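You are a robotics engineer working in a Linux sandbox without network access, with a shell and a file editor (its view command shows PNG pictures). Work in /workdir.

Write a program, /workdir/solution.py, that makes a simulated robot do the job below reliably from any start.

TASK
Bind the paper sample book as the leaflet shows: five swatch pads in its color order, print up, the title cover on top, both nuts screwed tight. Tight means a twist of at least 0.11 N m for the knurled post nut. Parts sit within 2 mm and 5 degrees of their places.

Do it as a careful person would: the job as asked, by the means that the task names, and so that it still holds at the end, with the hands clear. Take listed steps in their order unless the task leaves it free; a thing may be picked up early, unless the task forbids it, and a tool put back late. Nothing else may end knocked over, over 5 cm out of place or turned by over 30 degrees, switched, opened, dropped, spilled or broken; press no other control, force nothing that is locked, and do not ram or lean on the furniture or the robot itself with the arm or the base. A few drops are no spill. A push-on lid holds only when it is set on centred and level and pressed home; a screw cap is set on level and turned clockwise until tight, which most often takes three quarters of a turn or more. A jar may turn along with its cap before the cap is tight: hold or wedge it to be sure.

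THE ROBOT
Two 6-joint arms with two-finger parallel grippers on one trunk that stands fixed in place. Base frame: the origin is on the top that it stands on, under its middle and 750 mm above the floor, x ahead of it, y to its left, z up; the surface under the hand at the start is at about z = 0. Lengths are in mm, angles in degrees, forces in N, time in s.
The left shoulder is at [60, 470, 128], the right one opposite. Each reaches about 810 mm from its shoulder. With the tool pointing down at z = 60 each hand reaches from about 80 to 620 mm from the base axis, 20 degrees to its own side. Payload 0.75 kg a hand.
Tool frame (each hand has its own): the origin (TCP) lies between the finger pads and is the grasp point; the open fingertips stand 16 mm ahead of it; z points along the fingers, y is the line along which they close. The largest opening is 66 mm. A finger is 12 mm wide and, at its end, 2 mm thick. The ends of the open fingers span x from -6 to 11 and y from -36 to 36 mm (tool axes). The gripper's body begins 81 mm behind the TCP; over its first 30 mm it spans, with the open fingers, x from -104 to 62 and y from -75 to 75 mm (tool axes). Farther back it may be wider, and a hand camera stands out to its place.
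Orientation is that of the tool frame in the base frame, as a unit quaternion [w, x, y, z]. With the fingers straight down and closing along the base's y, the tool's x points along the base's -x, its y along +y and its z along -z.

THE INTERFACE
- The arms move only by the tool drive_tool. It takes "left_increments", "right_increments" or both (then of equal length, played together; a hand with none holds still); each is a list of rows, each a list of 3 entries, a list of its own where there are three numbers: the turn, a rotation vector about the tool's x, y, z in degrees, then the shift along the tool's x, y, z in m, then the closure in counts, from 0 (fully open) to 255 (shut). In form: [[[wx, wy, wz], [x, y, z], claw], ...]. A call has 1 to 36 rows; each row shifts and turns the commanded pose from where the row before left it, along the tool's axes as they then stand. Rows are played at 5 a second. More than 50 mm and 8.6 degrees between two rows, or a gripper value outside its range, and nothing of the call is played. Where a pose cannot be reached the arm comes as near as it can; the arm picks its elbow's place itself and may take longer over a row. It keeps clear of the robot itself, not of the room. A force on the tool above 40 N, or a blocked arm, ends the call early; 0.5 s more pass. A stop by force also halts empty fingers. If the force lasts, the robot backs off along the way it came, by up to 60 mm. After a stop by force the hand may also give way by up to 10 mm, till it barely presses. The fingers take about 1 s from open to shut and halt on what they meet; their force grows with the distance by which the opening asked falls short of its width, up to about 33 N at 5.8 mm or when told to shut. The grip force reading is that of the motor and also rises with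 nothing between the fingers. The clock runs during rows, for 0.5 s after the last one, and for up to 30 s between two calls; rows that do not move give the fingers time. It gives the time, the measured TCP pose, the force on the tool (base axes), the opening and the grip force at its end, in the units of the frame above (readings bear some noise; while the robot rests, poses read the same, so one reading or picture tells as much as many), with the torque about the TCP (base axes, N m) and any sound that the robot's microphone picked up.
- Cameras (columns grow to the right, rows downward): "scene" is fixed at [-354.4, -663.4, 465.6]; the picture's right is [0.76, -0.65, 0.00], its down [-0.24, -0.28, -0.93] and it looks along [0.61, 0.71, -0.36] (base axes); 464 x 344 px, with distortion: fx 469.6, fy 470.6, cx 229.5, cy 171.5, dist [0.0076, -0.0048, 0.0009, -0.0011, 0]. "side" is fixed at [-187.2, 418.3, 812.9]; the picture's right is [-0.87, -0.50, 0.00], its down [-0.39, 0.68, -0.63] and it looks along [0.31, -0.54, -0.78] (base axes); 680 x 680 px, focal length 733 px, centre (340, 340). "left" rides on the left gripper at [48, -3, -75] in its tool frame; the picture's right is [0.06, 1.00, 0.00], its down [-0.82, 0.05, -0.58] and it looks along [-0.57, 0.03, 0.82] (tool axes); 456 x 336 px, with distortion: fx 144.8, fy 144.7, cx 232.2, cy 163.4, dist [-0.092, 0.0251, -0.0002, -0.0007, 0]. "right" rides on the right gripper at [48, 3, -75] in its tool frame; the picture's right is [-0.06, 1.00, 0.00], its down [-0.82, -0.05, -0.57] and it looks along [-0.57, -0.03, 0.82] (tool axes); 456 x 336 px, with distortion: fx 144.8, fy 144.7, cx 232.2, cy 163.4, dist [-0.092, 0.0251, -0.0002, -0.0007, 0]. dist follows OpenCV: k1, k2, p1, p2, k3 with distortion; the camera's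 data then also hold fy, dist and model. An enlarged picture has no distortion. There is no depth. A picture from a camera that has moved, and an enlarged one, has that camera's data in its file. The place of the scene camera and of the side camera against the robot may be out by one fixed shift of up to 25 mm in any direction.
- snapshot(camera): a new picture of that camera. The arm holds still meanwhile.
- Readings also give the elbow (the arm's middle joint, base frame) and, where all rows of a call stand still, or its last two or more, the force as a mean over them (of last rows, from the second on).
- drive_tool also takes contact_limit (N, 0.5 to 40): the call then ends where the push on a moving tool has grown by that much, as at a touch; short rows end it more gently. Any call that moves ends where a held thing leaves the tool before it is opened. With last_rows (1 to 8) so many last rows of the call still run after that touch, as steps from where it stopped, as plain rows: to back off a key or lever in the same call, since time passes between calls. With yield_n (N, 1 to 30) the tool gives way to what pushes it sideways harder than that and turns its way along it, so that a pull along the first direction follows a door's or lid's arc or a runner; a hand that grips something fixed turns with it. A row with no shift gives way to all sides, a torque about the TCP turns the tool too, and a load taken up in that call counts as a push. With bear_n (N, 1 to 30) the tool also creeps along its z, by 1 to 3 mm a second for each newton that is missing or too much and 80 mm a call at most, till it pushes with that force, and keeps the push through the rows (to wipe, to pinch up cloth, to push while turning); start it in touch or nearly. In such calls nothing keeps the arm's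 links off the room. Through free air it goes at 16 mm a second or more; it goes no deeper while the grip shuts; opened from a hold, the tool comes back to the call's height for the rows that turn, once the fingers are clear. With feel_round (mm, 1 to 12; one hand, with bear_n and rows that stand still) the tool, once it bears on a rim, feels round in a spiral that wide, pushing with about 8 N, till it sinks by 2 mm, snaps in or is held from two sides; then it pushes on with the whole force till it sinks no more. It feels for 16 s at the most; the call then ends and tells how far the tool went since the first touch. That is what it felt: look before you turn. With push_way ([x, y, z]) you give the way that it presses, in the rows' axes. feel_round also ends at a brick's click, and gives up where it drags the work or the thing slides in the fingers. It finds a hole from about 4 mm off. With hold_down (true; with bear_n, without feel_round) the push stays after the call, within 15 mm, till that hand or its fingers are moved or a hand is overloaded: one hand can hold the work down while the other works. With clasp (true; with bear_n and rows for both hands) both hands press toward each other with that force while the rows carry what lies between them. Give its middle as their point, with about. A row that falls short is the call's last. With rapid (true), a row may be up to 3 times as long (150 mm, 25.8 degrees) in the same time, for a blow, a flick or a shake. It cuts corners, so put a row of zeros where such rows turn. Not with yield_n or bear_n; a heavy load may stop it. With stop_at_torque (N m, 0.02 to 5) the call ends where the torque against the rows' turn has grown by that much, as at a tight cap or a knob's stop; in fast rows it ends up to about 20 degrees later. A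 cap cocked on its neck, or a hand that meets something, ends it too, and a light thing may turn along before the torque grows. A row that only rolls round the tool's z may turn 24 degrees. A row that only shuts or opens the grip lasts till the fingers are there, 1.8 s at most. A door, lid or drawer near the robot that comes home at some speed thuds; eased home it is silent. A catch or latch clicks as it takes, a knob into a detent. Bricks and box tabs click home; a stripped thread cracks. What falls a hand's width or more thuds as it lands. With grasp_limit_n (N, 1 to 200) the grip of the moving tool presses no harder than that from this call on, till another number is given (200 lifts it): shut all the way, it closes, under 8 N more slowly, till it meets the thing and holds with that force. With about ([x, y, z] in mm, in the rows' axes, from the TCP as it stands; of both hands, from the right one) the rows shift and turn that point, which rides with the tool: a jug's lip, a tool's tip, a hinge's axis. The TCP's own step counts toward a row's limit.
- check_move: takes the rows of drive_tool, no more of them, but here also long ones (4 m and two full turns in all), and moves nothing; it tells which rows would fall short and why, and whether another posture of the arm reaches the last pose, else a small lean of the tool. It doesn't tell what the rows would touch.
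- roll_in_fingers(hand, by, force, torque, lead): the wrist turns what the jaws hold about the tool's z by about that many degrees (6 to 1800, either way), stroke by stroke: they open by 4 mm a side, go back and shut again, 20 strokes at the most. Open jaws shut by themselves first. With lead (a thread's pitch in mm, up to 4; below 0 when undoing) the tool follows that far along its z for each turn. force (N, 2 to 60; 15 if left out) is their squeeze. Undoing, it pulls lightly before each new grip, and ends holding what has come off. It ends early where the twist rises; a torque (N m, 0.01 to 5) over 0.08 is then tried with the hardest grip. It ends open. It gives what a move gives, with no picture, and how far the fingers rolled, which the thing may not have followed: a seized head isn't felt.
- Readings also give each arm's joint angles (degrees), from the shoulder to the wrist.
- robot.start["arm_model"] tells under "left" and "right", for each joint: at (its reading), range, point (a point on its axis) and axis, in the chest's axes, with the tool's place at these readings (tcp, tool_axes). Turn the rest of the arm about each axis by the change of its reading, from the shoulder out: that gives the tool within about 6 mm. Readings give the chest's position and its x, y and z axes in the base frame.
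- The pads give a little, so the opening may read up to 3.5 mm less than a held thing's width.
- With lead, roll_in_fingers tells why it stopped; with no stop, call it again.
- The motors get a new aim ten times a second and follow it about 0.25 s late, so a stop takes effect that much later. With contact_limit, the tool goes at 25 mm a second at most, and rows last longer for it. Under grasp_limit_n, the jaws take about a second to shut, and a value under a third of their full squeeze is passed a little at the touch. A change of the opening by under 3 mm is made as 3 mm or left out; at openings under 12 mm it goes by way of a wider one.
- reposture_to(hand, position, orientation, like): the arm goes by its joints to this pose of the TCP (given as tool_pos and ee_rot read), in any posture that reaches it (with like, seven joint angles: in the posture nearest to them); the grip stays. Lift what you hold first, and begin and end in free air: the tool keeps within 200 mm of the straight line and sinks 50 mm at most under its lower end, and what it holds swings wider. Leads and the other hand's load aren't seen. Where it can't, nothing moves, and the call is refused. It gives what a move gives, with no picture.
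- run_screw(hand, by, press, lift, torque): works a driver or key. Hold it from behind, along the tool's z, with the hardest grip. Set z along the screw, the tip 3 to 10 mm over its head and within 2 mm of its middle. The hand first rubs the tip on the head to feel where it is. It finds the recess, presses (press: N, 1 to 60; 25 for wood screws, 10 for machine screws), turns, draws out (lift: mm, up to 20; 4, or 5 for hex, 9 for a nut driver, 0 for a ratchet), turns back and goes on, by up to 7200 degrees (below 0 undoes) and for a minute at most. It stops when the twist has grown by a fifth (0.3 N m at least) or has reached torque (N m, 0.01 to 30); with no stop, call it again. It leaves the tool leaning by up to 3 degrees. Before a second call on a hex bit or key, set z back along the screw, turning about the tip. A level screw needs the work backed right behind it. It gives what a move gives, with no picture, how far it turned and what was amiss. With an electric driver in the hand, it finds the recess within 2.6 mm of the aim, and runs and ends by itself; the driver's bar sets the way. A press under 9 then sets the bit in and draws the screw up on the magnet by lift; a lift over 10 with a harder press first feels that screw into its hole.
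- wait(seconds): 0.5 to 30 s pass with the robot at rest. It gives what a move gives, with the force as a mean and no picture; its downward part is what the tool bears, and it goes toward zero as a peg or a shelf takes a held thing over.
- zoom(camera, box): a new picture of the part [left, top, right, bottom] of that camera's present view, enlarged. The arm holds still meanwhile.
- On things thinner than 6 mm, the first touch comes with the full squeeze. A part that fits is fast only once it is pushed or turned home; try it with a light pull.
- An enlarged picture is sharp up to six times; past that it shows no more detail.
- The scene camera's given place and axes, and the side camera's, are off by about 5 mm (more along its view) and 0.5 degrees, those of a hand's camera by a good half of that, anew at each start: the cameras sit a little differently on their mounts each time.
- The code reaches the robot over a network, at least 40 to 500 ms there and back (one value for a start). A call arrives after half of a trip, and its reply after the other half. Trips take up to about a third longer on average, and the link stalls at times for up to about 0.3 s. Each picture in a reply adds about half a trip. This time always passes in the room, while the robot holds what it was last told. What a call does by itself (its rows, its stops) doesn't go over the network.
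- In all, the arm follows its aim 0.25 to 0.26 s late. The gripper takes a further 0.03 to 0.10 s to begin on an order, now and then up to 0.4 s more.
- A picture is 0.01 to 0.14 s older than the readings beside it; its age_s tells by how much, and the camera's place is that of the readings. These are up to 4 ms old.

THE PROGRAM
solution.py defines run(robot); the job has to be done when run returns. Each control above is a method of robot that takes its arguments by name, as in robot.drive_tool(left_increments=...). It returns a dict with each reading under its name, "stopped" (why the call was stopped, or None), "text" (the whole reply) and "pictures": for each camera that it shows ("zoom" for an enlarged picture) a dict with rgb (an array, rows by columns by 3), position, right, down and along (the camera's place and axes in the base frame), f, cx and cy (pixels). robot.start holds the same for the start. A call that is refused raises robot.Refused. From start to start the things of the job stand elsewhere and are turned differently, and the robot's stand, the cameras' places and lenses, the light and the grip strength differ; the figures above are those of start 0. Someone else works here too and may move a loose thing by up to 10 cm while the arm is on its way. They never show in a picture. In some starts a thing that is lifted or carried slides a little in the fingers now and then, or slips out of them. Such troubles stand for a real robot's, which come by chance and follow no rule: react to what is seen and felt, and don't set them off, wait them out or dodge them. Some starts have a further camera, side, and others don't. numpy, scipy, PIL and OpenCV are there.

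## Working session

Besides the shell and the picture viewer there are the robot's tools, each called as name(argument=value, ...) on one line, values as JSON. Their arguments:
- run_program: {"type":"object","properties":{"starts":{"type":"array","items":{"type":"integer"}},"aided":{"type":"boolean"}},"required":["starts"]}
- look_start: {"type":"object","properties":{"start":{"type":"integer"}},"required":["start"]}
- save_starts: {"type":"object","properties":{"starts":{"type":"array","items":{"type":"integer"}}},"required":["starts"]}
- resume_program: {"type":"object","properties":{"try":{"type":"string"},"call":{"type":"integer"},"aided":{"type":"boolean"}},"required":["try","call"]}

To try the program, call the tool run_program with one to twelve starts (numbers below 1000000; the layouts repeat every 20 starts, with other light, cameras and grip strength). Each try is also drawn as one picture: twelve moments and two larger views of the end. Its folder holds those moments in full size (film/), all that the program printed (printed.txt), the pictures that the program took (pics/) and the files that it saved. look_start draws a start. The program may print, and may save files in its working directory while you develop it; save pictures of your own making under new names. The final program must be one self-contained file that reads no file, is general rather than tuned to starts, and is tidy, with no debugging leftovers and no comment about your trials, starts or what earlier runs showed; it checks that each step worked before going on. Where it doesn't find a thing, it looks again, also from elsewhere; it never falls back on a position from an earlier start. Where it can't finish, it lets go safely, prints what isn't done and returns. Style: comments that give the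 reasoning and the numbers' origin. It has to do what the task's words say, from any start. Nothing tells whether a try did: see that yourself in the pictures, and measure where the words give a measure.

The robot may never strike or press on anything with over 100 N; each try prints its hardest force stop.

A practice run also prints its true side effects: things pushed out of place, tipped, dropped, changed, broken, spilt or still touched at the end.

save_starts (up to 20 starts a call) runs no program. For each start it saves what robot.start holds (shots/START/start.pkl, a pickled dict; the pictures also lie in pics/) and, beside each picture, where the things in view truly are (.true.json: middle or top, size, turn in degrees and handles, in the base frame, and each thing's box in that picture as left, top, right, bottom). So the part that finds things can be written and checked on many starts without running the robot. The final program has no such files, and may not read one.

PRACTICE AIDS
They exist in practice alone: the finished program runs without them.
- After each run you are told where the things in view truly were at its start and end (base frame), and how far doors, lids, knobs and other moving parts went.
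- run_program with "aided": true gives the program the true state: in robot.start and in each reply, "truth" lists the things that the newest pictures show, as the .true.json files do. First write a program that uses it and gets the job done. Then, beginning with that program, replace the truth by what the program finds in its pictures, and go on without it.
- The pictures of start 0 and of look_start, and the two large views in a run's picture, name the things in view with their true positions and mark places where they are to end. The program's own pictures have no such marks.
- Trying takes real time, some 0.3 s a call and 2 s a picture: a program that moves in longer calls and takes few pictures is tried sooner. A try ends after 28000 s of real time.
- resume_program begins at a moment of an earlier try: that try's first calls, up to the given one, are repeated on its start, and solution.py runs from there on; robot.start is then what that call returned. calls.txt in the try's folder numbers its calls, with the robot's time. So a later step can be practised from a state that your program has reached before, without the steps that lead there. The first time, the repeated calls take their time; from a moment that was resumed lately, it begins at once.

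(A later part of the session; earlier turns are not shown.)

```bash
cd /workdir && cat src/d_hand.py src/e_book.py
```

```text
# ---------------------------------------------------------------- a hand with its camera

class Hand(Arm):
    """Things are measured in the tool frame and at close range, where the arm's own errors drop out."""

    NEAR = (70, 0, 396, 240)        # the part of the picture that shows a whole pad, in the fingers or under them
    CLEAR = 115.0                   # the TCP's height: posts 65, fingertips 16, sag and a pivoted load 34
    PARKED = (270, 270, 230, 90)    # x, y to its own side, z, yaw: out of the other arm's way, looking inward
    PAD_FORCE = 25                  # holds a pad against the 5 N pushes that bring it down the posts
    HARDEST = 200

    def __init__(self, robot, hand):
        super().__init__(robot, hand)
        picture = robot.start["pictures"][hand]
        axes = Rotation.from_matrix(np.transpose([picture["right"], picture["down"], picture["along"]]))
        self.mount = inverse(self.as_read) @ pose(picture["position"], axes.as_matrix())
        self.mount_known = False
        self.lens = picture
        self.taken_at = None        # the joint angles at which its load was picked up

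    def look(self, box=NEAR, tag=None):
        """An enlarged picture, with the fingers masked out."""
        if not self.rested:
            self.read(self.robot.wait(seconds=0.5))
            self.rested = True
        self.note(tag, self.q.copy(), self.bend.copy(), self.mount.copy(), self.width)  #DEV
        picture = self.robot.zoom(camera=self.hand, box=list(box))["pictures"]["zoom"]
        if not self.mount_known:
            # The camera sits some 3 mm off its given place; its own fingers show by how much.
            fit = Fit(View(picture, self.mount), fingers(self.width), np.eye(4), [3, 3, 3, 0.01, 0.01, 0.01])
            if fit.share > 0.8 and fit.count > 100:
                self.mount, self.mount_known = inverse(fit.T) @ self.mount, True
        view = View(picture, self.at @ self.mount)
        margin = 1.5 if self.mount_known else 6
        for finger in fingers(self.width - 2 * margin):
            view.hide(apply(self.at, finger.corners + [margin, 0, margin]))
        return view

    def look_closely(self, point, tag=None):
        """The sharpest enlargement (six times) round a point."""
        lens, seen = self.lens, apply(inverse(self.at @ self.mount), point)
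        flat = seen[:2] / seen[2]
        flat *= 1 + np.polyval([0.025, -0.092, 0], flat @ flat)     # the lens's k2 and k1
        size = np.array(lens["rgb"].shape[1::-1])
        corner = np.clip(lens["f"] * flat + [lens["cx"], lens["cy"]] - size / 12, 0, size * 5 / 6)
        return self.look(np.round(np.r_[corner, corner + size / 6]).astype(int).tolist(), tag)

    def levelled(self, T):
        """Takes a measured thing to lie level, which shows the wrist's bend; gives the thing's pose anew."""
        thing = inverse(self.at) @ T
        if lean(T) < 10:            # more than the arm's errors can explain
            self.level(thing)
        return self.at @ thing

    def station(self, x, y, z, yaw, tilt=0):
        """A pose that is given for the left hand, and mirrored for the right one."""
        return pointing_down((x, y * self.side, z), yaw * self.side, tilt)

    def distance_to(self, place):
        return np.linalg.norm((place - self.shoulder)[:2])

    def gets_to(self, T):
        return self.reaches(T, raised(T, self.CLEAR - T[2, 3]))

    def within_reach(self, T):
        """A pose for looking, drawn toward the shoulder if need be: a far thing's first sighting is rough."""
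        inward = unit((self.shoulder - T[:3, 3]) * [1, 1, 0])
        return next(filter(self.gets_to, (pose(inward * way) @ T for way in range(0, 61, 10))), T)

    def travel(self, goal):
        """Goes to a pose; further sideways only at a height where the fingers and their load clear the posts."""
        here = self.at
        way = difference(goal, here)
        if np.linalg.norm(way[:2]) > 12 or abs(way[5]) > 10:
            self.rise()
            if goal[2, 3] < self.CLEAR - 12:
                self.move(raised(goal, self.CLEAR - goal[2, 3]))
        self.move(goal, step=35 if self.at[2, 3] > 150 or np.linalg.norm(way[:2]) > 12 else 15)

    def rise(self):
        here = self.at
        if here[2, 3] < self.CLEAR - 12:
            self.move(self.within_reach(raised(here, self.CLEAR - here[2, 3])), step=15)

    def park(self):
        goal = self.station(*self.PARKED)
        if np.abs(difference(goal, self.at)).max() > 15:
            self.travel(goal)

    def shut_on(self, name, width, force):
        """Shuts the fingers on a thing of that width; the pads give, so the opening reads up to 3.5 mm less."""
        self.grip(0, force)
        self.taken_at = self.q.copy()
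        P('  grip', self.width, self.reply[self.hand + '_grip_force'])  #DEV
        if not width - 5 < self.width < width + 2:
            raise Trouble("the fingers missed the " + name)

    def release(self):
        self.taken_at = None
        if self.claw == 255:
            self.grip(min(self.width + 20, self.OPENING))

    def let_go(self):
        """After a mishap: puts a load back where it came from, and rises with open fingers."""
        if self.taken_at is not None and self.width > 5 and np.abs(self.q - self.taken_at).max() > 0.5:
            try:
                origin = self.forward(self.taken_at)
                self.travel(raised(origin, 14))
                self.touch_down(origin)
            except Trouble as trouble:
                print("While putting a thing back:", trouble)
        self.release()
        self.rise()
        if self.claw:
            self.grip(self.OPENING)

    def holding(self, part, guess):
        """The pose of a part in the fingers (tool frame); it may have slid or pivoted since the guess."""
        if self.width > part.size[1] - 5:
            view = self.look(tag='held')
            for slid in ((0, 0), (8, 0), (-8, 0), (0, 12), (0, -12), (0, 25), (0, -25)):
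                start = self.at @ pose((slid[0], 0, 0)) @ guess @ pose(turn=(0, slid[1], 0))
                fit = Fit(view, part.body, start, [5, 2, 4, 2, 6, 2])
                fit = Fit(view, part.body + part.holes, fit.T, [3] * 6, (7, 4, 2.5, 2.5))
                if fit.share > 0.7 and share_on_edges(view, part.holes, fit.T) > 0.4:
                    P('    held', fit.share, difference(inverse(self.at) @ fit.T, guess), self.width)  #DEV
                    return inverse(self.at) @ fit.T
        raise Trouble("the %s is not in the fingers" % part.name)

    def holding_nut(self, guess):
        """The same for an upright nut."""
        if self.width > 2 * NUT_RADIUS - 5:
            nut = track_nut(self.look_closely(apply(self.at, guess[:3, 3]), 'heldnut'), self.at @ guess)
            if nut is not None:
                P('    heldnut', (inverse(self.at) @ nut)[:3, 3], lean(nut), self.width)  #DEV
                return inverse(self.at) @ nut
        raise Trouble("the nut is not in the fingers")

    def pick(self, part, T, grasp):
        """Finds a part near pose T, and grips it at that pose of its frame. Returns its pose in the fingers."""

        def over():     # in the last joint's gap of 18 degrees the fingers have to turn the part a little
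            poses = [T @ pose(turn=(0, 0, turn)) @ grasp for turn in (0, 10, -10)]
            return next(filter(self.gets_to, poses), poses[0])

        for _ in range(6):
            self.travel(self.within_reach(raised(over(), 52)))
            view = self.look(tag='part')
            found, holes_seen = find_part(view, part, T[2, 3])
            if found is None:
                break
            if holes_seen:
                found = self.levelled(Fit(view, part.body + part.holes, found, [3] * 6, (4, 2.5, 2.5)).T)
            change, T = difference(found, T), found
            P('  part', change, holes_seen)  #DEV
            if holes_seen and np.linalg.norm(change[:2]) < 14 and abs(change[5]) < 10:
                angle = self.hover(over(), 14, HOLES * [1, 0, 0], 1.5)
                fit = Fit(self.look(tag='still'), part.body, T, [4, 4, 4, 2, 2, 3])     # someone may have moved it
                P('  still', fit.share, difference(fit.T, T))  #DEV
                if fit.share > 0.65 and np.linalg.norm(difference(fit.T, T)[:2]) < 5:
                    self.sink(angle, T[2, 3] - fit.T[2, 3])
                    self.shut_on(part.name, part.size[1], self.PAD_FORCE)
                    return inverse(grasp)
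        raise Trouble("the %s is not where it was seen" % part.name)


# ---------------------------------------------------------------- the book

class Book:
    """The back cover and what lies on it. Its frame is the back cover's, like that of a part."""

    def __init__(self):
        self.parts, self.sighting = [], None
        self.measured = {}      # for each hand: the pose as that hand finds it, and the hand's bend there
        self.measured_by = None

    @property
    def height(self):
        return sum(part.thickness for part in self.parts)

    def find(self, view):
        """The book's pose in a picture, or None."""
        if not self.parts:
            return find_back_cover(view)
        top = self.parts[-1]
        for fit in find_slabs(view, top.colour, top.body, BACK_TOP + self.height):
            T = fit.T @ pose((0, 0, -self.height))
            return max((T, T @ HALF_TURN), key=lambda T: T[:3, 0] @ self.sighting[:3, 0])
        return None

    def start_from(self, sighting):
        self.sighting = pose((*sighting[:2, 3], BACK_TOP), (0, 0, heading(sighting)))
        self.measured, self.measured_by = {}, None

    def pose_for(self, hand):
        if hand not in self.measured:
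            return self.sighting
        T, bend = self.measured[hand]
        hand.bend = bend.copy()
        return T

    def grasp(self, hand):
        """The tool's pose in a part's frame: across its middle, the camera toward the arm's own side.

        The fingertips reach 8 mm down: to the underside of a pad, and 3 mm short of the board for the
        thin cover. The fingers' middle is 2.5 mm off the TCP."""
        toward_arm = self.sighting[:3, 0] @ (hand.shoulder - self.sighting[:3, 3]) > 0
        return pose((0, 0, FINGERTIP - 8), (0, 0, 0 if toward_arm else 180)) @ pose((-2.5, 0, 0), (180, 0, 0))

    def look_at(self, hand, extra=0):
        """Brings the empty hand to where it will hold the next part over the posts, and looks down."""
        for extra in (extra,) if hand in self.measured else (35, extra):
            hand.travel(hand.within_reach(self.pose_for(hand) @ pose((0, 0, POST_HEIGHT + 17 + extra)) @ self.grasp(hand)))
            view = hand.look(tag='stack')
            if hand not in self.measured:
                T = self.find(view)
                if T is None or T[:3, 0] @ self.sighting[:3, 0] < 0:
                    raise Trouble("the book is not where it was seen")
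                self.measured[hand] = hand.levelled(T), hand.bend.copy()
        return view

    def post_ends(self, hand, view):
        """The book's frame raised to the posts' tips, as its top shows it."""
        # A single pad is hard to tell from the back cover's rim round it, but it leaves the nest in view.
        outlines, height = (self.parts[-1].body, self.height) if len(self.parts) > 1 else (NEST, 0)
        fit = Fit(view, outlines, self.pose_for(hand) @ pose((0, 0, height)), [5, 5, 3, 2, 2, 3])
        P('  top', fit.share)  #DEV
        if fit.share < 0.5:
            raise Trouble("the top of the book does not look as it should")
        return hand.levelled(fit.T) @ pose((0, 0, POST_HEIGHT - height))

    def measure(self, hand, view):
        """Finds the book's pose anew: height and lean from its top, place and heading from the posts' tips."""
        ends = self.post_ends(hand, view)
        tips = np.array([hole + find_tip(hand, ends @ pose(hole)) for hole in HOLES])
        # The tips are 96 mm apart; that tells how far along their lines of sight they lie.
        camera = apply(inverse(ends), view.camera[:3, 3])
        tips = camera + (tips - camera) * 96 / np.linalg.norm(tips[0] - tips[1])
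        x, y, _ = tips[0] - tips[1]
        change = pose(tips.mean(axis=0), (0, 0, np.degrees(np.arctan2(y, x)))) @ pose(-HOLES.mean(axis=0))
        P('  book', difference(change, np.eye(4)), hand.bend[3:5])  #DEV
        if np.abs(difference(change, np.eye(4))).max() < 3:     # else a gleam was taken for a tip
            ends = ends @ change
        self.measured[hand], self.measured_by = (ends @ pose((0, 0, -POST_HEIGHT)), hand.bend.copy()), hand

    def tip_through_hole(self, hand, part, held, T):
        """How far the near post truly is from where pose T has it; the load bends the wrist by 0.7 mm or so."""
        hole = max(HOLES, key=lambda hole: apply(held, hole)[0])
        view = hand.look_closely(apply(hand.at @ held, hole), 'through')
        for depth in (0, part.thickness):       # only what shows through both ends of the hole counts
            view.hide_all_but(apply(hand.at @ held, circle(HOLE_RADIUS - 0.35, hole - [0, 0, depth])))
        tip = T @ pose(hole + [0, 0, POST_HEIGHT])
        shift, score = search(view, POST_END, tip, 16)
        off = tip[:3, :3] @ view.on_plane(view.project(tip[:3, 3]) + shift, tip)
        P('  through', score, off)  #DEV
        return off if score > 0.1 else np.zeros(3)

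    def thread(self, hand, part, held):
        """Sets a held part on both posts. Returns its pose in the fingers."""
        hand.rise()
        T, mouths = self.pose_for(hand), HOLES - [0, 0, part.thickness]
        on_tips = pose((0, 0, POST_HEIGHT + part.thickness))
        hand.travel(raised(T @ on_tips @ inverse(held), 25))
        for _ in range(3):
            held = hand.holding(part, held)
            # The chamfer takes a hole that is up to 1.4 mm off.
            hand.hover(T @ on_tips @ inverse(held), 4, apply(held, mouths), 1.0)
            held = hand.holding(part, held)
            T = pose(self.tip_through_hole(hand, part, held, T)) @ T
            angle = hand.hover(T @ on_tips @ inverse(held), 4, apply(held, mouths), 0.45)
            hand.sink(angle, 6)
            held = hand.holding(part, held)
            depths = POST_HEIGHT - apply(inverse(T) @ hand.at @ held, mouths)[:, 2]
            P('  sunk', depths, difference(inverse(T) @ hand.at @ held, on_tips))  #DEV
            if depths.min() > 2.0:
                self.measured[hand] = T, hand.bend.copy()
                return held
            hand.move(raised(hand.at, 20))
        raise Trouble("the holes of the %s missed the posts" % part.name)

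    def lower(self, hand, part, held):
        """Brings a threaded part down and lets go.

        The holes' rims can catch where the thread ends, and a hard push then wedges the part; so it goes
        in steps of 7 mm, which push with about 5 N, and is shaken on the way."""
        hand.taken_at = None        # from here on the posts keep it
        place, stalls = self.pose_for(hand) @ pose((0, 0, self.height + part.thickness)), 0
        while stalls < 4:
            goal = place @ inverse(held)
            gap = (hand.at - goal)[2, 3]
            if gap < 0.5 or (gap < 2 and stalls):
                break
            hand.shake_toward(raised(goal, gap - 7))
            P('    step', gap, difference(hand.at, goal), hand.force)  #DEV
            if (hand.at - goal)[2, 3] > gap - 2:
                stalls += 1
                held = hand.holding(part, held)
        hand.release()

    def seat(self, hand, part, extra=0):
        """Checks that a part lies flat on the one below; one that hangs on the posts is taken and lowered again."""
        place = pose((0, 0, self.height + part.thickness))
        for _ in range(5):
            view = self.look_at(hand, extra)
            T = self.pose_for(hand)
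            fits = [Fit(view, part.body, T @ raised(place, gap), [2, 2, 10, 4, 4, 1])
                    for gap in np.arange(0, POST_HEIGHT - self.height, 10)]
            fit = max(fits, key=lambda fit: fit.share)
            off = apply(inverse(T @ place) @ fit.T, HOLES) - HOLES
            P('  seat', fit.share, off.ravel(), difference(fit.T, T @ place)[3:])  #DEV
            if fit.share < 0.6 or np.abs(off[:, :2]).max() > 5:
                raise Trouble("the %s is not on the posts" % part.name)
            if extra:
                extra = 0
            elif off[:, 2].max() < (2 if self.parts else 4.5):      # the first pad's edge blurs with the cover's
                self.parts.append(part)
                self.measured_by = None
                return self.measure(hand, view)
            else:
                grasp = fit.T @ raised(self.grasp(hand), 2)
                hand.sink(hand.hover(grasp, 14, HOLES * [1, 0, 0], 1.5))
                held = inverse(hand.at) @ fit.T
                hand.shut_on(part.name, part.size[1], hand.PAD_FORCE)
                hand.taken_at = None
                self.lower(hand, part, hand.holding(part, held))
        raise Trouble("the %s hangs on the posts" % part.name)


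def find_tip(hand, tip):
    """How far a post's tip lies from that pose, in its level plane; nothing if the tip isn't plain to see."""
    view = hand.look_closely(tip[:3, 3], 'post')
    shift, score = search(view, POST_END, tip, 26)
    P('    tip', score, shift)  #DEV
    return view.on_plane(view.project(tip[:3, 3]) + shift * (score > 0.35), tip)
```

```bash
cd /workdir && cat src/f_nut.py src/g_job.py src/dev.py; cat mk.sh
```

```text
# ---------------------------------------------------------------- the nuts

NUT_IN_TOOL = np.array([1.0, 0, 12.5])      # near the axis of the last joint; the fingertips stay 3.5 mm clear


def nut_grasp(place, yaw, tilt=0):
    return pointing_down(place, yaw, tilt) @ pose(-NUT_IN_TOOL)


def bore_heading(nut):
    return np.degrees(np.arctan2(-nut[1, 2], -nut[0, 2]))


def is_lying(nut):
    return abs(nut[2, 2]) < 0.7


def examine_nut(hand, place, yaw):
    """Finds the nut near a place from above, and which end its bore is at. Returns its pose, or None."""
    end_on = False
    for _ in range(6):
        # A lying nut is looked at along its axis, from 20 mm further back, so that one end shows.
        hand.travel(hand.within_reach(pointing_down(place + (0, 0, 80), yaw) @ pose((20 * end_on, 0, 0))))
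        spots = spot_nuts(hand.look(tag='nutwide'), place[2])
        if not spots:
            break
        last, place = place, min(spots, key=lambda spot: np.linalg.norm(spot - place))
        P('  spot', place, len(spots))  #DEV
        if np.linalg.norm(place - last) < 20:
            view = hand.look_closely(place, 'nut')
            nut = fit_nut(view, place)
            if nut is None:
                break
            if apply(inverse(nut), view.camera[:3, 3])[2] > 0:
                nut = nut @ OTHER_END
            if end_on or not is_lying(nut):
                return nut if shows_bore(view, nut) else nut @ OTHER_END
            place, end_on = nut[:3, 3], True
            yaw = bore_heading(nut) + 180 * (not hand.clears(nut_grasp(place, bore_heading(nut))))
    return None


def take_nut(hand, nut, yaw, tilt):
    """Grips a nut by its knurl, with a last look from close by. Returns its pose in the fingers."""
    hand.grip(38)
    hand.travel(raised(nut_grasp(nut[:3, 3], yaw, tilt), 30))
    hand.hover(nut_grasp(nut[:3, 3], yaw, tilt), 18, [NUT_IN_TOOL], 2.0)
    seen = fit_nut(hand.look_closely(nut[:3, 3], 'nutnear'), nut[:3, 3])
    P('  near', None if seen is None else (seen - nut)[:3, 3])  #DEV
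    if seen is None or np.linalg.norm((seen - nut)[:3, 3]) > 15:
        raise Trouble("the nut has moved")
    hand.sink(hand.hover(nut_grasp(seen[:3, 3], yaw, tilt), 18, [NUT_IN_TOOL], 1.0))
    held = inverse(hand.at) @ pose(seen[:3, 3], nut[:3, :3])
    held[1, 3] = 0
    hand.shut_on("nut", 2 * NUT_RADIUS, hand.HARDEST)
    hand.rise()
    return held


class Post:
    """A post as one hand finds it in the posture for screwing (another posture shifts it by millimetres).

    A nut rests 3.3 mm deep on the post, and is home at 7.7 mm, after 5.5 turns of 0.8 mm."""

    STROKE = 180
    RUNNING, TIGHT = 0.12, 0.16     # N m beyond the joint's friction; the task asks for 0.11

    def __init__(self, book, hand, hole):
        self.hand, self.length = hand, POST_HEIGHT - book.height
        if hand not in book.measured:
            book.look_at(hand)
        hand.travel(self.station(book, hand, hole, book.pose_for(hand)))
        ends = book.post_ends(hand, hand.look(tag='top'))
        self.tip, self.bend = ends @ pose(hole), hand.bend.copy()
        self.upright = pose(turn=(ends @ book.grasp(hand))[:3, :3])
        self.nut = track_nut(hand.look_closely(self.tip[:3, 3], 'bare'), raised(self.tip, 1.5))
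        if self.nut is None:
            self.tip = self.tip @ pose(find_tip(hand, self.tip))

    @staticmethod
    def station(book, hand, hole, T):
        """The tool's pose for looking at a post."""
        return T @ pose(hole + [0, 0, POST_HEIGHT + 43], book.grasp(hand)[:3, :3])

    def depth(self, nut):
        return -apply(inverse(self.tip) @ nut, BORE)[2]

    def set_nut(self, held):
        """Sets a held nut on the post, and starts its thread before letting go."""
        hand = self.hand
        hand.bend = self.bend.copy()

        def on_tip():
            return pose(self.tip[:3, 3]) @ self.upright @ pose(-apply(held, BORE))

        hand.travel(raised(on_tip(), 30))
        for _ in range(4):
            held = hand.holding_nut(held)
            hand.hover(on_tip(), 26, apply(held, [BORE]), 1.0)      # from here the tip shows beside the nut
            self.tip = self.tip @ pose(find_tip(hand, self.tip))
            hand.sink(hand.hover(on_tip(), 4, apply(held, [BORE]), 0.5), 5)
            hand.shake_toward(raised(on_tip(), -7))
            held = hand.holding_nut(held)
            P('  on post', self.depth(hand.at @ held), apply(inverse(self.tip) @ hand.at @ held, BORE), hand.force)  #DEV
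            if self.depth(hand.at @ held) > 1.8:
                hand.taken_at, self.nut = None, hand.at @ held
                hand.roll(120)
                return hand.ease_off()
            hand.move(raised(hand.at, 30))
        raise Trouble("the nut's bore missed the post")

    def regrip(self):
        """Opens, turns back, and shuts on the nut again with the last joint's axis on the post's."""
        hand = self.hand
        hand.grip(34)
        back = self.upright @ pose(turn=(0, 0, -45))
        goal = pose((*self.nut[:2, 3], self.tip[2, 3] - self.length + FINGERTIP + 3)) @ back
        if hand.at[2, 3] > goal[2, 3] + 15:
            hand.travel(raised(goal, 18))
        else:
            hand.roll((hand.joints_for(goal) - hand.q)[5] * np.sign(hand.axes[5] @ hand.tool[:3, 2]))
        nut = track_nut(hand.look_closely(self.nut[:3, 3], 'open'), self.nut)
        if nut is None:
            raise Trouble("the nut is not on the post")
        self.nut, goal[:2, 3] = pose(nut[:3, 3]), nut[:2, 3]
        P('  nut at', nut[:3, 3], 'depth', self.depth(nut), 'in tool', (inverse(hand.at) @ nut)[:3, 3])  #DEV
        hand.hover(goal @ pose((-0.5, 0, 0)), 0, [NUT_IN_TOOL], 0.9)
        hand.grip(0, hand.HARDEST)

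    def screw(self):
        hand = self.hand
        for _ in range(20):
            self.regrip()
            q = hand.q[5]  #DEV
            stopped = hand.roll(self.STROKE, stop_at_torque=self.RUNNING)
            P('  roll', hand.q[5] - q, 'lag', hand.aim[5] - hand.q[5], 'M', hand.reply[hand.hand + '_moment'], hand.force, hand.width, hand.reply[hand.hand + '_grip_force'], stopped)  #DEV
            if stopped and self.depth(self.nut) > self.length - 2:
                break
        else:
            raise Trouble("the nut does not get tight")
        self.regrip()
        for k in range(14):  #DEV
            q = hand.q[5]  #DEV
            hand.roll(1.5); hand.read(hand.robot.wait(seconds=0.5))  #DEV
            P('  slow', hand.q[5] - q, 'lag', hand.aim[5] - hand.q[5], 'M', hand.reply[hand.hand + '_moment'], hand.width, [l for l in hand.reply['text'].split('\n') if 'sound' in l or 'hear' in l])  #DEV
        self.regrip()
        q = hand.q[5]  #DEV
        stopped = hand.roll(30, 1.5, stop_at_torque=self.TIGHT)
        P('  last', hand.q[5] - q, stopped)  #DEV
        hand.grip(34)
        hand.look_closely(self.nut[:3, 3], 'end')  #DEV
        hand.let_go()


# ---------------------------------------------------------------- the job

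class Job:
    ATTEMPTS = 6
    # Where a hand looks from (as for Hand.station): over its own half, the middle, back at the robot, ahead.
    LOOKOUTS = [Hand.PARKED, (220, 110, 200, 90), (190, 170, 200, 0), (280, 170, 230, 180)]
    NUT_LOOKOUTS = [(170, 60, 200, 180), (170, 160, 200, 180), (170, 130, 200, 90)] + LOOKOUTS
    READING = [(274, 100, 330, 168, -58), (280, 160, 340, 175, -54), (270, 120, 280, 158, -65)]

    def __init__(self, robot):
        self.robot, self.book = robot, Book()
        self.hands = [Hand(robot, "right"), Hand(robot, "left")]
        self.hand = self.hands[0]       # the one at work; the other is parked
        self.leaflet = None
        self.survey = []                # the first picture of each hand
        self.cleared = []               # bare spots of the board, where parts have lain
        self.no_nut = []                # places where something else looked like a nut
        self.to_do = ["reading the leaflet", "the five pads", "the title cover", "one nut", "the other nut"]

    def do(self):
        for hand in self.hands:
            hand.park()
        self.survey = [hand.look(tag='survey') for hand in self.hands]
        order, self.leaflet = self.insist(lambda again: self.search("the leaflet", read_leaflet, self.READING))
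        print("The leaflet's order, from the bottom up:", ", ".join(order))
        parts = [Part(colour + " pad", colour, PAD) for colour in order] + [Part("title cover", "navy", COVER)]
        self.to_do[:3] = ["the " + part.name for part in parts]
        self.book.start_from(self.sighting("the back cover", self.book.find, False))
        for part in parts:
            P(part.name, self.hand.reply['clock'])  #DEV
            self.insist(lambda again: part in self.book.parts or self.add(part, again))
            self.to_do.pop(0)
        # The hand nearer to the nuts screws what it reaches. A post that only one hand reaches comes first,
        # while that hand has the choice of the nuts.
        nuts = np.mean(self.insist(lambda again: self.find_nuts()), axis=0)
        self.hands.sort(key=lambda hand: hand.distance_to(nuts))
        for hole in sorted(HOLES, key=lambda hole: len(self.hands_for(hole))):
            P('post', hole, self.hand.reply['clock'])  #DEV
            self.insist(lambda again: self.fasten(hole))
            self.to_do.pop(0)

    def insist(self, step):
        for attempt in range(self.ATTEMPTS):
            try:
                return step(attempt > 0)
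            except (Trouble, self.robot.Refused) as trouble:
                print("A step has to be done again:", trouble)
                P('TROUBLE', trouble)  #DEV
                self.hand.let_go()
        raise Trouble("no success in %d attempts" % self.ATTEMPTS)

    def use(self, hand):
        if hand is not self.hand:
            self.hand.park()
        self.hand = hand
        return hand

    def search(self, what, finder, lookouts=LOOKOUTS):
        """Looks from one place after another till the finder has found something."""
        for lookout in lookouts:
            for hand in sorted(self.hands, key=lambda hand: hand is not self.hand):
                if hand.reaches(hand.station(*lookout)):
                    self.use(hand).travel(hand.station(*lookout))
                    found = finder(hand.look(tag='search'))
                    if found is not None:
                        return found
        raise Trouble(what + " is nowhere to be seen")

    def before_leaflet(self, place):
        """What seems to lie behind the leaflet's foot, 47 mm down the sheet, is printed on it."""
        return unit(self.leaflet[:2, 2]) @ (place - apply(self.leaflet, (0, -47, 0)))[:2] > 15

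    def sighting(self, what, finder, anew):
        """A thing's rough pose, from the first pictures if they show it."""

        def real(view):
            T = finder(view)
            return T if T is not None and self.before_leaflet(T[:3, 3]) else None

        found = [T for T in map(real, [] if anew else self.survey) if T is not None]
        return found[0] if found else self.search(what, real)

    def add(self, part, again):
        """Puts the next part on the book."""
        book = self.book

        def finder(view):       # a part that has fallen may lie on the book
            found = (find_part(view, part, height)[0] for height in (BATTEN_TOP + part.thickness, 60))
            return next((T for T in found if T is not None), None)

        T = self.sighting("the " + part.name, finder, again)
        T = pose((*T[:2, 3], max(T[2, 3], BATTEN_TOP + part.thickness)), (0, 0, heading(T)))
        P('  sighted', T[:3, 3], heading(T))  #DEV
        if book.measured_by and np.linalg.norm((T - book.sighting)[:2, 3]) < 80:
            hand = self.use(book.measured_by)
        else:
            if again:
                book.start_from(self.sighting("the book", book.find, True))
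            hand = self.use(min(self.hands, key=lambda hand: hand.distance_to(T[:3, 3])))
            if book.measured_by is not hand:
                book.measure(hand, book.look_at(hand))
        held = hand.pick(part, T, book.grasp(hand))
        if not again:
            self.cleared.append(np.r_[(hand.at @ held)[:2, 3], BOARD_TOP + 8])
        try:
            book.lower(hand, part, book.thread(hand, part, held))
        except Trouble as trouble:      # it may have dropped onto the posts all the same
            print("A mishap on the way to the book:", trouble)
            P('TROUBLE', trouble)  #DEV
            hand.let_go()
            return book.seat(hand, part, 35)
        book.seat(hand, part)

    def hands_for(self, hole):
        T = self.book.sighting
        return [hand for hand in self.hands
                if hand.gets_to(Post.station(self.book, hand, hole, self.book.measured.get(hand, [T])[0]))]

    @property
    def across(self):
        """The yaw for taking a nut: the fingers close along the board's edge, the camera is toward the robot."""
        return heading(self.book.sighting) + 90 * np.sign(self.book.sighting[:3, 1] @ -self.book.sighting[:3, 3])

    def loose_nuts(self, view):
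        """The places of the nuts in a picture that aren't on a post, or None."""
        top, found = raised(self.book.sighting, POST_HEIGHT), []
        for place in spot_nuts(view):
            on_book = view.on_plane(view.project(place), top)
            if (np.linalg.norm(HOLES - on_book, axis=1).min() > 25 and self.before_leaflet(place)
                    and all(np.linalg.norm(place - other) > 25 for other in self.no_nut)
                    and min(hand.distance_to(place) for hand in self.hands) < 620):
                found.append(place)
        return found or None

    def find_nuts(self):
        try:
            return self.search("a nut", self.loose_nuts, self.NUT_LOOKOUTS)
        except Trouble:
            self.no_nut = []        # those places get another look
            raise

    def fasten(self, hole):
        """Fetches a nut for a post, unless it has one, and screws it tight."""
        hands = self.hands_for(hole)
        if not hands:
            raise Trouble("no hand reaches the post")
        post = Post(self.book, self.use(hands[0]), hole)
        if post.nut is None:
            post.set_nut(self.fetch_nut(post.hand, min(self.find_nuts(), key=post.hand.distance_to)))
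        post.screw()

    def fetch_nut(self, taker, place):
        """Ends with a nut in the taker's fingers, gripped from straight above, its bore down.

        Any other nut is carried to a bare spot first; there it is tipped by 75 degrees at a time (the gripper's
        body allows +30 to -45), and falls the rest of a quarter turn by itself."""
        yaw = self.across
        for _ in range(8):
            hand = self.use(next((hand for hand in [taker] + self.hands if hand.gets_to(nut_grasp(place, yaw))), taker))
            nut = examine_nut(hand, place, yaw)
            if nut is None:
                self.no_nut.append(place)
                raise Trouble("no nut is where one was seen")
            place, upright = nut[:3, 3], lean(nut) < 45
            outward = heading(self.book.sighting @ self.book.grasp(hand))
            bore = bore_heading(nut) if is_lying(nut) else outward
            P('  nut', place, nut[:3, 2], hand.hand)  #DEV
            if not upright and self.can_tip(hand, place, bore) and self.is_cleared(place):
                take_nut(hand, nut, bore, 30)
                yaw, goal = bore, nut_grasp(np.r_[place[:2], place[2] + 2 * (not is_lying(nut))], bore, -45)
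            else:
                # Close to the robot's stand only a leaning or turned gripper has room.
                yaws = (bore, bore + 180) if is_lying(nut) else self.across + np.array([0, -30, 30])
                grips = [(yaw, tilt) for tilt in (0, 15) for yaw in yaws]
                grip = next((grip for grip in grips if hand.clears(nut_grasp(place, *grip))), None)
                if grip is None:
                    raise Trouble("the nut lies out of reach")
                if upright and hand is taker and grip[1] == 0:
                    return take_nut(hand, nut, *grip)
                turn, yaw = (outward - bore, outward) if is_lying(nut) else (0, self.across)
                place = self.bare_spot(hand, grip[0] + turn, taker if upright else None, outward)
                goal = nut_grasp(place, grip[0] + turn, grip[1])
                take_nut(hand, nut, *grip)
            hand.travel(raised(goal, 14))
            hand.touch_down(goal)
            hand.release()
            hand.let_go()
        raise Trouble("the nut does not come to stand on its bore")

    @staticmethod
    def can_tip(hand, place, yaw):
        return all(hand.gets_to(nut_grasp(place, yaw, tilt)) for tilt in (30, -45))

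    def is_cleared(self, place):
        return any(np.linalg.norm((place - spot)[:2]) < 30 for spot in self.cleared)

    def bare_spot(self, hand, yaw, taker, outward):
        """Where a hand can set a nut down, for the taker to pick it up or else for tipping it."""
        in_front = [apply(self.book.sighting, (x, -68, BOARD_TOP + 8 - BACK_TOP)) for x in (0, 45, -45)]
        for spot in sorted(self.cleared, key=hand.distance_to) + (in_front if taker else []):
            useful = taker.gets_to(nut_grasp(spot, self.across)) if taker else self.can_tip(hand, spot, outward)
            if useful and hand.gets_to(nut_grasp(spot, yaw)):
                return spot
        raise Trouble("there is no bare spot for the nut")


def run(robot):
    job = Job(robot)
    try:
        job.do()
    except (Trouble, robot.Refused) as trouble:
        print("Giving up:", trouble)
        P('GIVING UP', trouble)  #DEV
    for hand in sorted(job.hands, key=lambda hand: hand is not job.hand):
        try:
            hand.let_go()
            hand.park()
        except (Trouble, robot.Refused) as trouble:
            print("The %s hand could not be parked: %s" % (hand.hand, trouble))
    print("Not done: " + ", ".join(job.to_do) if job.to_do else "The book is bound.")


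import pickle as _pickle
_calls=[]
class _Log:
    def __init__(s, robot):
        s._r = robot; s.start = robot.start; s.Refused = robot.Refused; s.calls = _calls
    def __getattr__(s, name):
        def call(**k):
            try:
                r = getattr(s._r, name)(**k)
            except s.Refused as e:
                s.calls.append((name, k, str(e))); raise
            s.calls.append((name, k, r)); return r
        return call
    def note(s, *a):
        s.calls.append(('note', a, None))
        if a[0]=='hover': P('    hover',*a[1:])
_run = run
def run(robot):
    log = _Log(robot)
    try:
        _run(log)
    finally:
        open('trace.txt','w').write('\n'.join(_out)+'\n')
        _pickle.dump(dict(start=robot.start, calls=log.calls), open('log.pkl', 'wb'))
np.set_printoptions(suppress=True,linewidth=200)
_out=[]
def P(*a): _out.append('%4d '%len(_calls)+' '.join(str(np.round(x,2) if isinstance(x,(np.ndarray,float,np.floating)) else x) for x in a))
#!/bin/bash
# usage: mk.sh tail...   -> solution.py (dev build)
cd /workdir; cat src/a_geom.py src/b_arm.py src/c_see.py src/d_hand.py "$@" src/dev.py > solution.py; python3 -m py_compile solution.py
```

run_program(starts=[6,12], aided=true)

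```text
start 6: the program ran to its end; ended at 1864 s after 969 calls; force stops 0; side effects: none; picture: runs/021_start6/film.png
truly, at the start (base frame, mm): purple swatch pad middle [322.0, 190.0, 24.0], turned -87.0 degrees; green swatch pad middle [152.0, 181.0, 24.0], turned -87.0 degrees; yellow swatch pad middle [178.0, -269.0, 24.0], turned -87.0 degrees; orange swatch pad middle [348.0, -259.0, 24.0], turned 93.0 degrees; red swatch pad middle [237.0, 186.0, 24.0], turned 93.0 degrees; title cover middle [335.0, -34.0, 21.0], turned -87.0 degrees; knurled post nut middle [109.0, -140.0, 9.0], turned -102.0 degrees; knurled post nut middle [103.0, -80.0, 7.0], turned -18.0 degrees; white swatch pad middle [263.0, -264.0, 24.0], turned -87.0 degrees; leaflet middle [538.0, 66.0, 133.0], turned -86.0 degrees; sample book board middle [250.0, -39.0, 10.0], turned -87.0 degrees; back cover middle [225.0, -40.0, 38.0], turned -87.0 degrees
truly, at the end (base frame, mm): purple swatch pad middle [225.0, -40.0, 18.0], turned -88.0 degrees; green swatch pad middle [225.0, -40.0, 26.0], turned -88.0 degrees; yellow swatch pad middle [225.0, -40.0, 34.0], turned -88.0 degrees; orange swatch pad middle [225.0, -40.0, 42.0], turned -88.0 degrees; red swatch pad middle [225.0, -40.0, 50.0], turned -87.0 degrees; title cover middle [225.0, -40.0, 56.0], turned -87.0 degrees; knurled post nut middle [239.0, 9.0, 64.0], turned -123.0 degrees; knurled post nut middle [243.0, -87.0, 64.0], turned 70.0 degrees; white swatch pad middle [263.0, -264.0, 24.0], turned -87.0 degrees; back cover middle [225.0, -40.0, 38.0], turned -87.0 degrees; sample book board middle [250.0, -39.0, 10.0], turned -87.0 degrees; leaflet middle [538.0, 66.0, 133.0], turned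 -86.0 degrees; tied bouquet middle [513.0, 622.0, 221.0], turned -90.0 degrees; glass jar middle [497.0, 615.0, 79.0], turned -90.0 degrees
The leaflet's order, from the bottom up: purple, green, yellow, orange, red
A step has to be done again: no nut is where one was seen
A step has to be done again: no nut is where one was seen
A step has to be done again: no nut is where one was seen
A step has to be done again: a nut is nowhere to be seen
A step has to be done again: no nut is where one was seen
The book is bound.

start 12: the program ran to its end; ended at 1511 s after 860 calls; force stops 0; side effects: none; picture: runs/021_start12/film.png
truly, at the start (base frame, mm): purple swatch pad middle [372.0, 240.0, 24.0], turned -87.0 degrees; green swatch pad middle [202.0, 231.0, 24.0], turned -87.0 degrees; yellow swatch pad middle [228.0, -219.0, 24.0], turned -87.0 degrees; orange swatch pad middle [398.0, -209.0, 24.0], turned 93.0 degrees; red swatch pad middle [287.0, 236.0, 24.0], turned 93.0 degrees; title cover middle [385.0, 16.0, 21.0], turned -87.0 degrees; knurled post nut middle [171.0, 22.0, 19.0], turned -84.0 degrees; knurled post nut middle [155.0, -41.0, 9.0], turned 92.0 degrees; back cover middle [275.0, 10.0, 38.0], turned -87.0 degrees; sample book board middle [300.0, 11.0, 10.0], turned -87.0 degrees; white swatch pad middle [313.0, -214.0, 24.0], turned -87.0 degrees; leaflet middle [577.0, 38.0, 133.0], turned -83.0 degrees
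truly, at the end (base frame, mm): purple swatch pad middle [276.0, 9.0, 18.0], turned -88.0 degrees; green swatch pad middle [276.0, 9.0, 26.0], turned -88.0 degrees; yellow swatch pad middle [275.0, 9.0, 34.0], turned -88.0 degrees; orange swatch pad middle [275.0, 9.0, 42.0], turned -88.0 degrees; red swatch pad middle [275.0, 9.0, 50.0], turned -88.0 degrees; title cover middle [276.0, 10.0, 56.0], turned -88.0 degrees; knurled post nut middle [289.0, 58.0, 64.0], turned 179.0 degrees; knurled post nut middle [294.0, -38.0, 64.0], turned 58.0 degrees; white swatch pad middle [313.0, -215.0, 24.0], turned -87.0 degrees; back cover middle [276.0, 9.0, 38.0], turned -87.0 degrees; sample book board middle [301.0, 10.0, 10.0], turned -87.0 degrees; leaflet middle [577.0, 38.0, 133.0], turned -83.0 degrees
The leaflet's order, from the bottom up: purple, green, yellow, orange, red
The book is bound.
```

```bash
cd /workdir && ls runs | tail -4 && awk '/ post \[/{p=1} p' runs/021_start6/trace.txt | grep -v hover | cut -c1-190 | head -150
```

```text
020_start12
020_start6
021_start12
021_start6
 421 post [48. 16.  0.] 588.0
 425   top 0.99
 427     track 0.1
 429     tip 0.73 [5 3]
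 438   spot [  97.44 -132.9    13.  ] 3
 440     nutfit 0.95
 447   spot [ 100.03 -133.87    5.33] 3
 449     nutfit 0.95
 449     bore 0.0 1.0
 449   nut [ 100.26 -133.67    5.3 ] [-0.97  0.24  0.04] right
 461     nutfit 1.0
 461   near [2.58 0.34 2.9 ]
 465   grip 16.4 32.8
 469     touch 10 9.3 [ 0.6 -0.4  2.2]
 470     touch 6 6.0 [0.3 0.7 3.5]
 471     touch 2 2.4 [0.8 0.2 2.2]
 472     touch -2 -1.4 [-0.1  0.6  5.3]
 473     touch -6 -2.0 [-1.8 -1.9 15.3]
 474     touch -10 -3.4 [-2.9 -2.6 17.7]
 482 TROUBLE no nut is where one was seen
 487   top 0.99
 489     track 0.12
 491     tip 0.71 [4 3]
 500   spot [ 90.38 -72.36  13.  ] 1
 502     nutfit 0.79
 502     bore 0.17 0.97
 502   nut [ 92.18 -72.46   6.17] [ 0.   -0.01  1.  ] right
 513     nutfit 0.85
 513   near [ 1.57 -0.75 -0.49]
 521   grip 16.8 33.4
 526     track 0.95
 526     heldnut [ 0.77 -0.11 13.09] 1.11 16.8
 532     tip 0.7 [0 1]
 544     track 0.97
 544     heldnut [ 0.71 -0.14 12.81] 1.16 16.8
 544   on post 3.94 [-1.44  0.15 -3.94] [ 0.4  3.1 11.7]
 551     track 0.92
 551   nut at [240.11 -80.8   68.47] depth 3.37 in tool [ 2.08  0.59 12.31]
 555   roll 179.65 lag -0.46 M [-0.2, 0.2, -0.01] [ 0.1  3.2 -0.5] 16.0 32.1 None
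 560     track 0.91
 560   nut at [240.07 -81.94  67.54] depth 4.29 in tool [1.15 0.49 9.16]
 563   roll 179.55 lag -0.7 M [-0.06, 0.18, 0.02] [ 0.3  1.5 -1.1] 15.6 33.1 None
 568     track 0.92
 568   nut at [240.1  -81.36  67.1 ] depth 4.74 in tool [0.56 0.73 9.4 ]
 571   roll 179.52 lag -0.46 M [0.11, 0.03, 0.07] [-2.4 -1.6 -0.9] 15.6 33.1 None
 576     track 0.92
 576   nut at [239.93 -81.8   66.81] depth 5.03 in tool [0.96 0.35 9.99]
 579   roll 179.72 lag -0.77 M [-0.02, 0.14, 0.03] [0.1 0.4 0.7] 15.6 32.9 None
 584     track 0.93
 584   nut at [239.04 -82.54  66.6 ] depth 5.23 in tool [ 0.68  1.36 10.2 ]
 588   roll 180.2 lag -0.93 M [0.01, 0.01, 0.04] [-0.1  1.6 -0.2] 15.6 33.5 None
 593     track 0.94
 593   nut at [238.7  -82.53  66.41] depth 5.42 in tool [ 0.88 -0.2  10.89]
 596   roll 179.63 lag -0.84 M [0.29, -0.01, 0.01] [-1.3  0.3  0.2] 16.0 33.0 None
 601     track 0.92
 601   nut at [238.29 -82.59  65.52] depth 6.32 in tool [ 0.58 -0.26 11.18]
 604   roll 179.36 lag -0.63 M [0.1, 0.02, 0.05] [-0.5  2.9 -0.2] 16.0 33.0 None
 609     track 0.93
 609   nut at [239.15 -82.3   65.34] depth 6.49 in tool [ 0.88 -0.98 11.85]
 615   roll 179.77 lag -0.77 M [-0.08, 0.05, 0.03] [2.  1.4 0.2] 16.8 32.7 None
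 620     track 0.91
 620   nut at [239.73 -81.7   64.96] depth 6.87 in tool [ 1.09 -0.6  13.44]
 623   roll 179.49 lag -1.34 M [-0.11, 0.01, 0.06] [0.7 1.8 0.1] 16.4 33.7 None
 628     track 0.91
 628   nut at [239.77 -81.6   64.63] depth 7.21 in tool [ 1.83 -0.57 13.77]
 632   roll 179.37 lag -1.14 M [-0.22, 0.2, 0.07] [-0.3  1.1 -1. ] 16.4 32.7 None
 637     track 0.9
 637   nut at [240.05 -82.    64.21] depth 7.63 in tool [ 0.78  0.39 14.5 ]
 642   roll 179.45 lag -1.29 M [-0.08, 0.17, 0.04] [1.  2.6 0.3] 16.0 33.4 None
 647     track 0.9
 647   nut at [239.66 -82.36  63.55] depth 8.28 in tool [ 1.44 -0.08 11.74]
 651   roll 33.35 lag 0.0 M [-0.11, 0.02, -0.11] [0.5 1.4 0.1] 16.8 33.1 stopped in row 5 (right hand): the torque grew by the amount asked; the commanded pose is now the measured one
 656     track 0.84
 656   nut at [239.05 -82.19  63.49] depth 8.34 in tool [ 0.   -0.89 12.  ]
 660   slow 0.98 lag 1.29 M [0.08, -0.03, 0.09] 16.8 []
 662   slow 1.5 lag 1.3 M [0.13, -0.02, 0.1] 16.8 []
 664   slow 1.49 lag 1.3 M [0.11, -0.05, 0.12] 16.8 []
 666   slow 1.48 lag 1.32 M [0.06, -0.02, 0.13] 16.8 []
 668   slow 1.39 lag 1.43 M [0.08, -0.05, 0.17] 16.8 []
 670   slow 1.44 lag 1.49 M [0.2, -0.07, 0.14] 16.8 []
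 672   slow 1.29 lag 1.7 M [0.09, 0.01, 0.14] 16.8 []
 674   slow 1.8 lag 1.4 M [0.18, -0.08, 0.18] 16.8 []
 676   slow 1.38 lag 1.52 M [0.17, -0.03, 0.17] 16.8 []
 678   slow 1.69 lag 1.34 M [0.16, -0.11, 0.14] 16.8 []
 680   slow 1.03 lag 1.8 M [-0.18, 0.01, 0.2] 16.8 []
 682   slow 1.74 lag 1.56 M [0.19, -0.1, 0.17] 16.8 []
 684   slow 1.59 lag 1.47 M [-0.17, 0.0, 0.2] 16.8 []
 686   slow 1.08 lag 1.89 M [-0.2, -0.02, 0.18] 16.8 []
 691     track 0.87
 691   nut at [238.39 -81.78  63.57] depth 8.27 in tool [-0.34 -1.83 11.9 ]
 695   last 5.2 stopped in row 5 (right hand): the torque grew by the amount asked; the commanded pose is now the measured one
 701 post [-48.  16.   0.] 1035.0
 705   top 1.0
 707     track 0.12
 709     tip 0.62 [0 0]
 728   spot [ 254.2  -129.49   13.  ] 1
 734   spot [257.18 -54.14  13.  ] 1
 740   spot [250.37 -97.51  13.  ] 1
 746   spot [257.38 -71.9   13.  ] 1
 752   spot [251.3  -87.21  13.  ] 1
 754     nutfit 0.34
 754 TROUBLE no nut is where one was seen
 759   top 1.0
 761     track 0.13
 763     tip 0.64 [1 0]
 803   spot [266.67 -77.82  13.  ] 1
 809   spot [246.85 -83.43  13.  ] 1
 815   spot [258.09 -80.78  13.  ] 1
 817     nutfit 0.52
 817 TROUBLE no nut is where one was seen
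 822   top 1.0
 824     track 0.14
 826     tip 0.64 [1 0]
 888 TROUBLE a nut is nowhere to be seen
 893   top 0.93
 895     track 0.13
 897     tip 0.63 [1 0]
 917   spot [ 253.99 -127.53   13.  ] 1
 923   spot [257.09 -55.87  13.  ] 1
 929   spot [250.35 -95.37  13.  ] 1
 935   spot [257.29 -74.05  13.  ] 1
 941   spot [252.05 -85.92  13.  ] 1
 943     nutfit 0.3
 943 TROUBLE no nut is where one was seen
 948   top 1.0
 950     track 0.12
 952     tip 0.66 [1 0]
 975   spot [ 344.71 -246.62   13.  ] 1
 977     nutfit 0.87
 984   spot [ 342.21 -243.67   21.27] 1
 986     nutfit 0.99
 986     bore 0.0 1.0
 986   nut [ 342.47 -244.65   18.75] [-0.    1.    0.06] right
 996     nutfit 0.92
 996   near [-1.82 -2.72 -2.95]
1001   grip 16.8 33.3
1005     touch 10 9.8 [1.4 1.  2.9]
1006     touch 6 6.5 [1.2 0.7 3.5]
1007     touch 2 1.5 [ 0.9 -0.9  3.4]
1008     touch -2 0.5 [ 0.  -2.6  9.5]
1009     touch -6 0.3 [-10.6  -3.9  15.6]
1017   spot [ 340.86 -237.89   18.75] 2
1019     nutfit 0.66
1019     bore 0.0 1.13
1019   nut [ 340.44 -237.85   18.48] [-0.   -0.01  1.  ] right
1030     nutfit 0.76
1030   near [-1.72  0.48  0.29]
1039   grip 16.8 32.7
1044     track 0.96
1044     heldnut [ 0.44 -0.14 12.87] 0.13 16.8
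```

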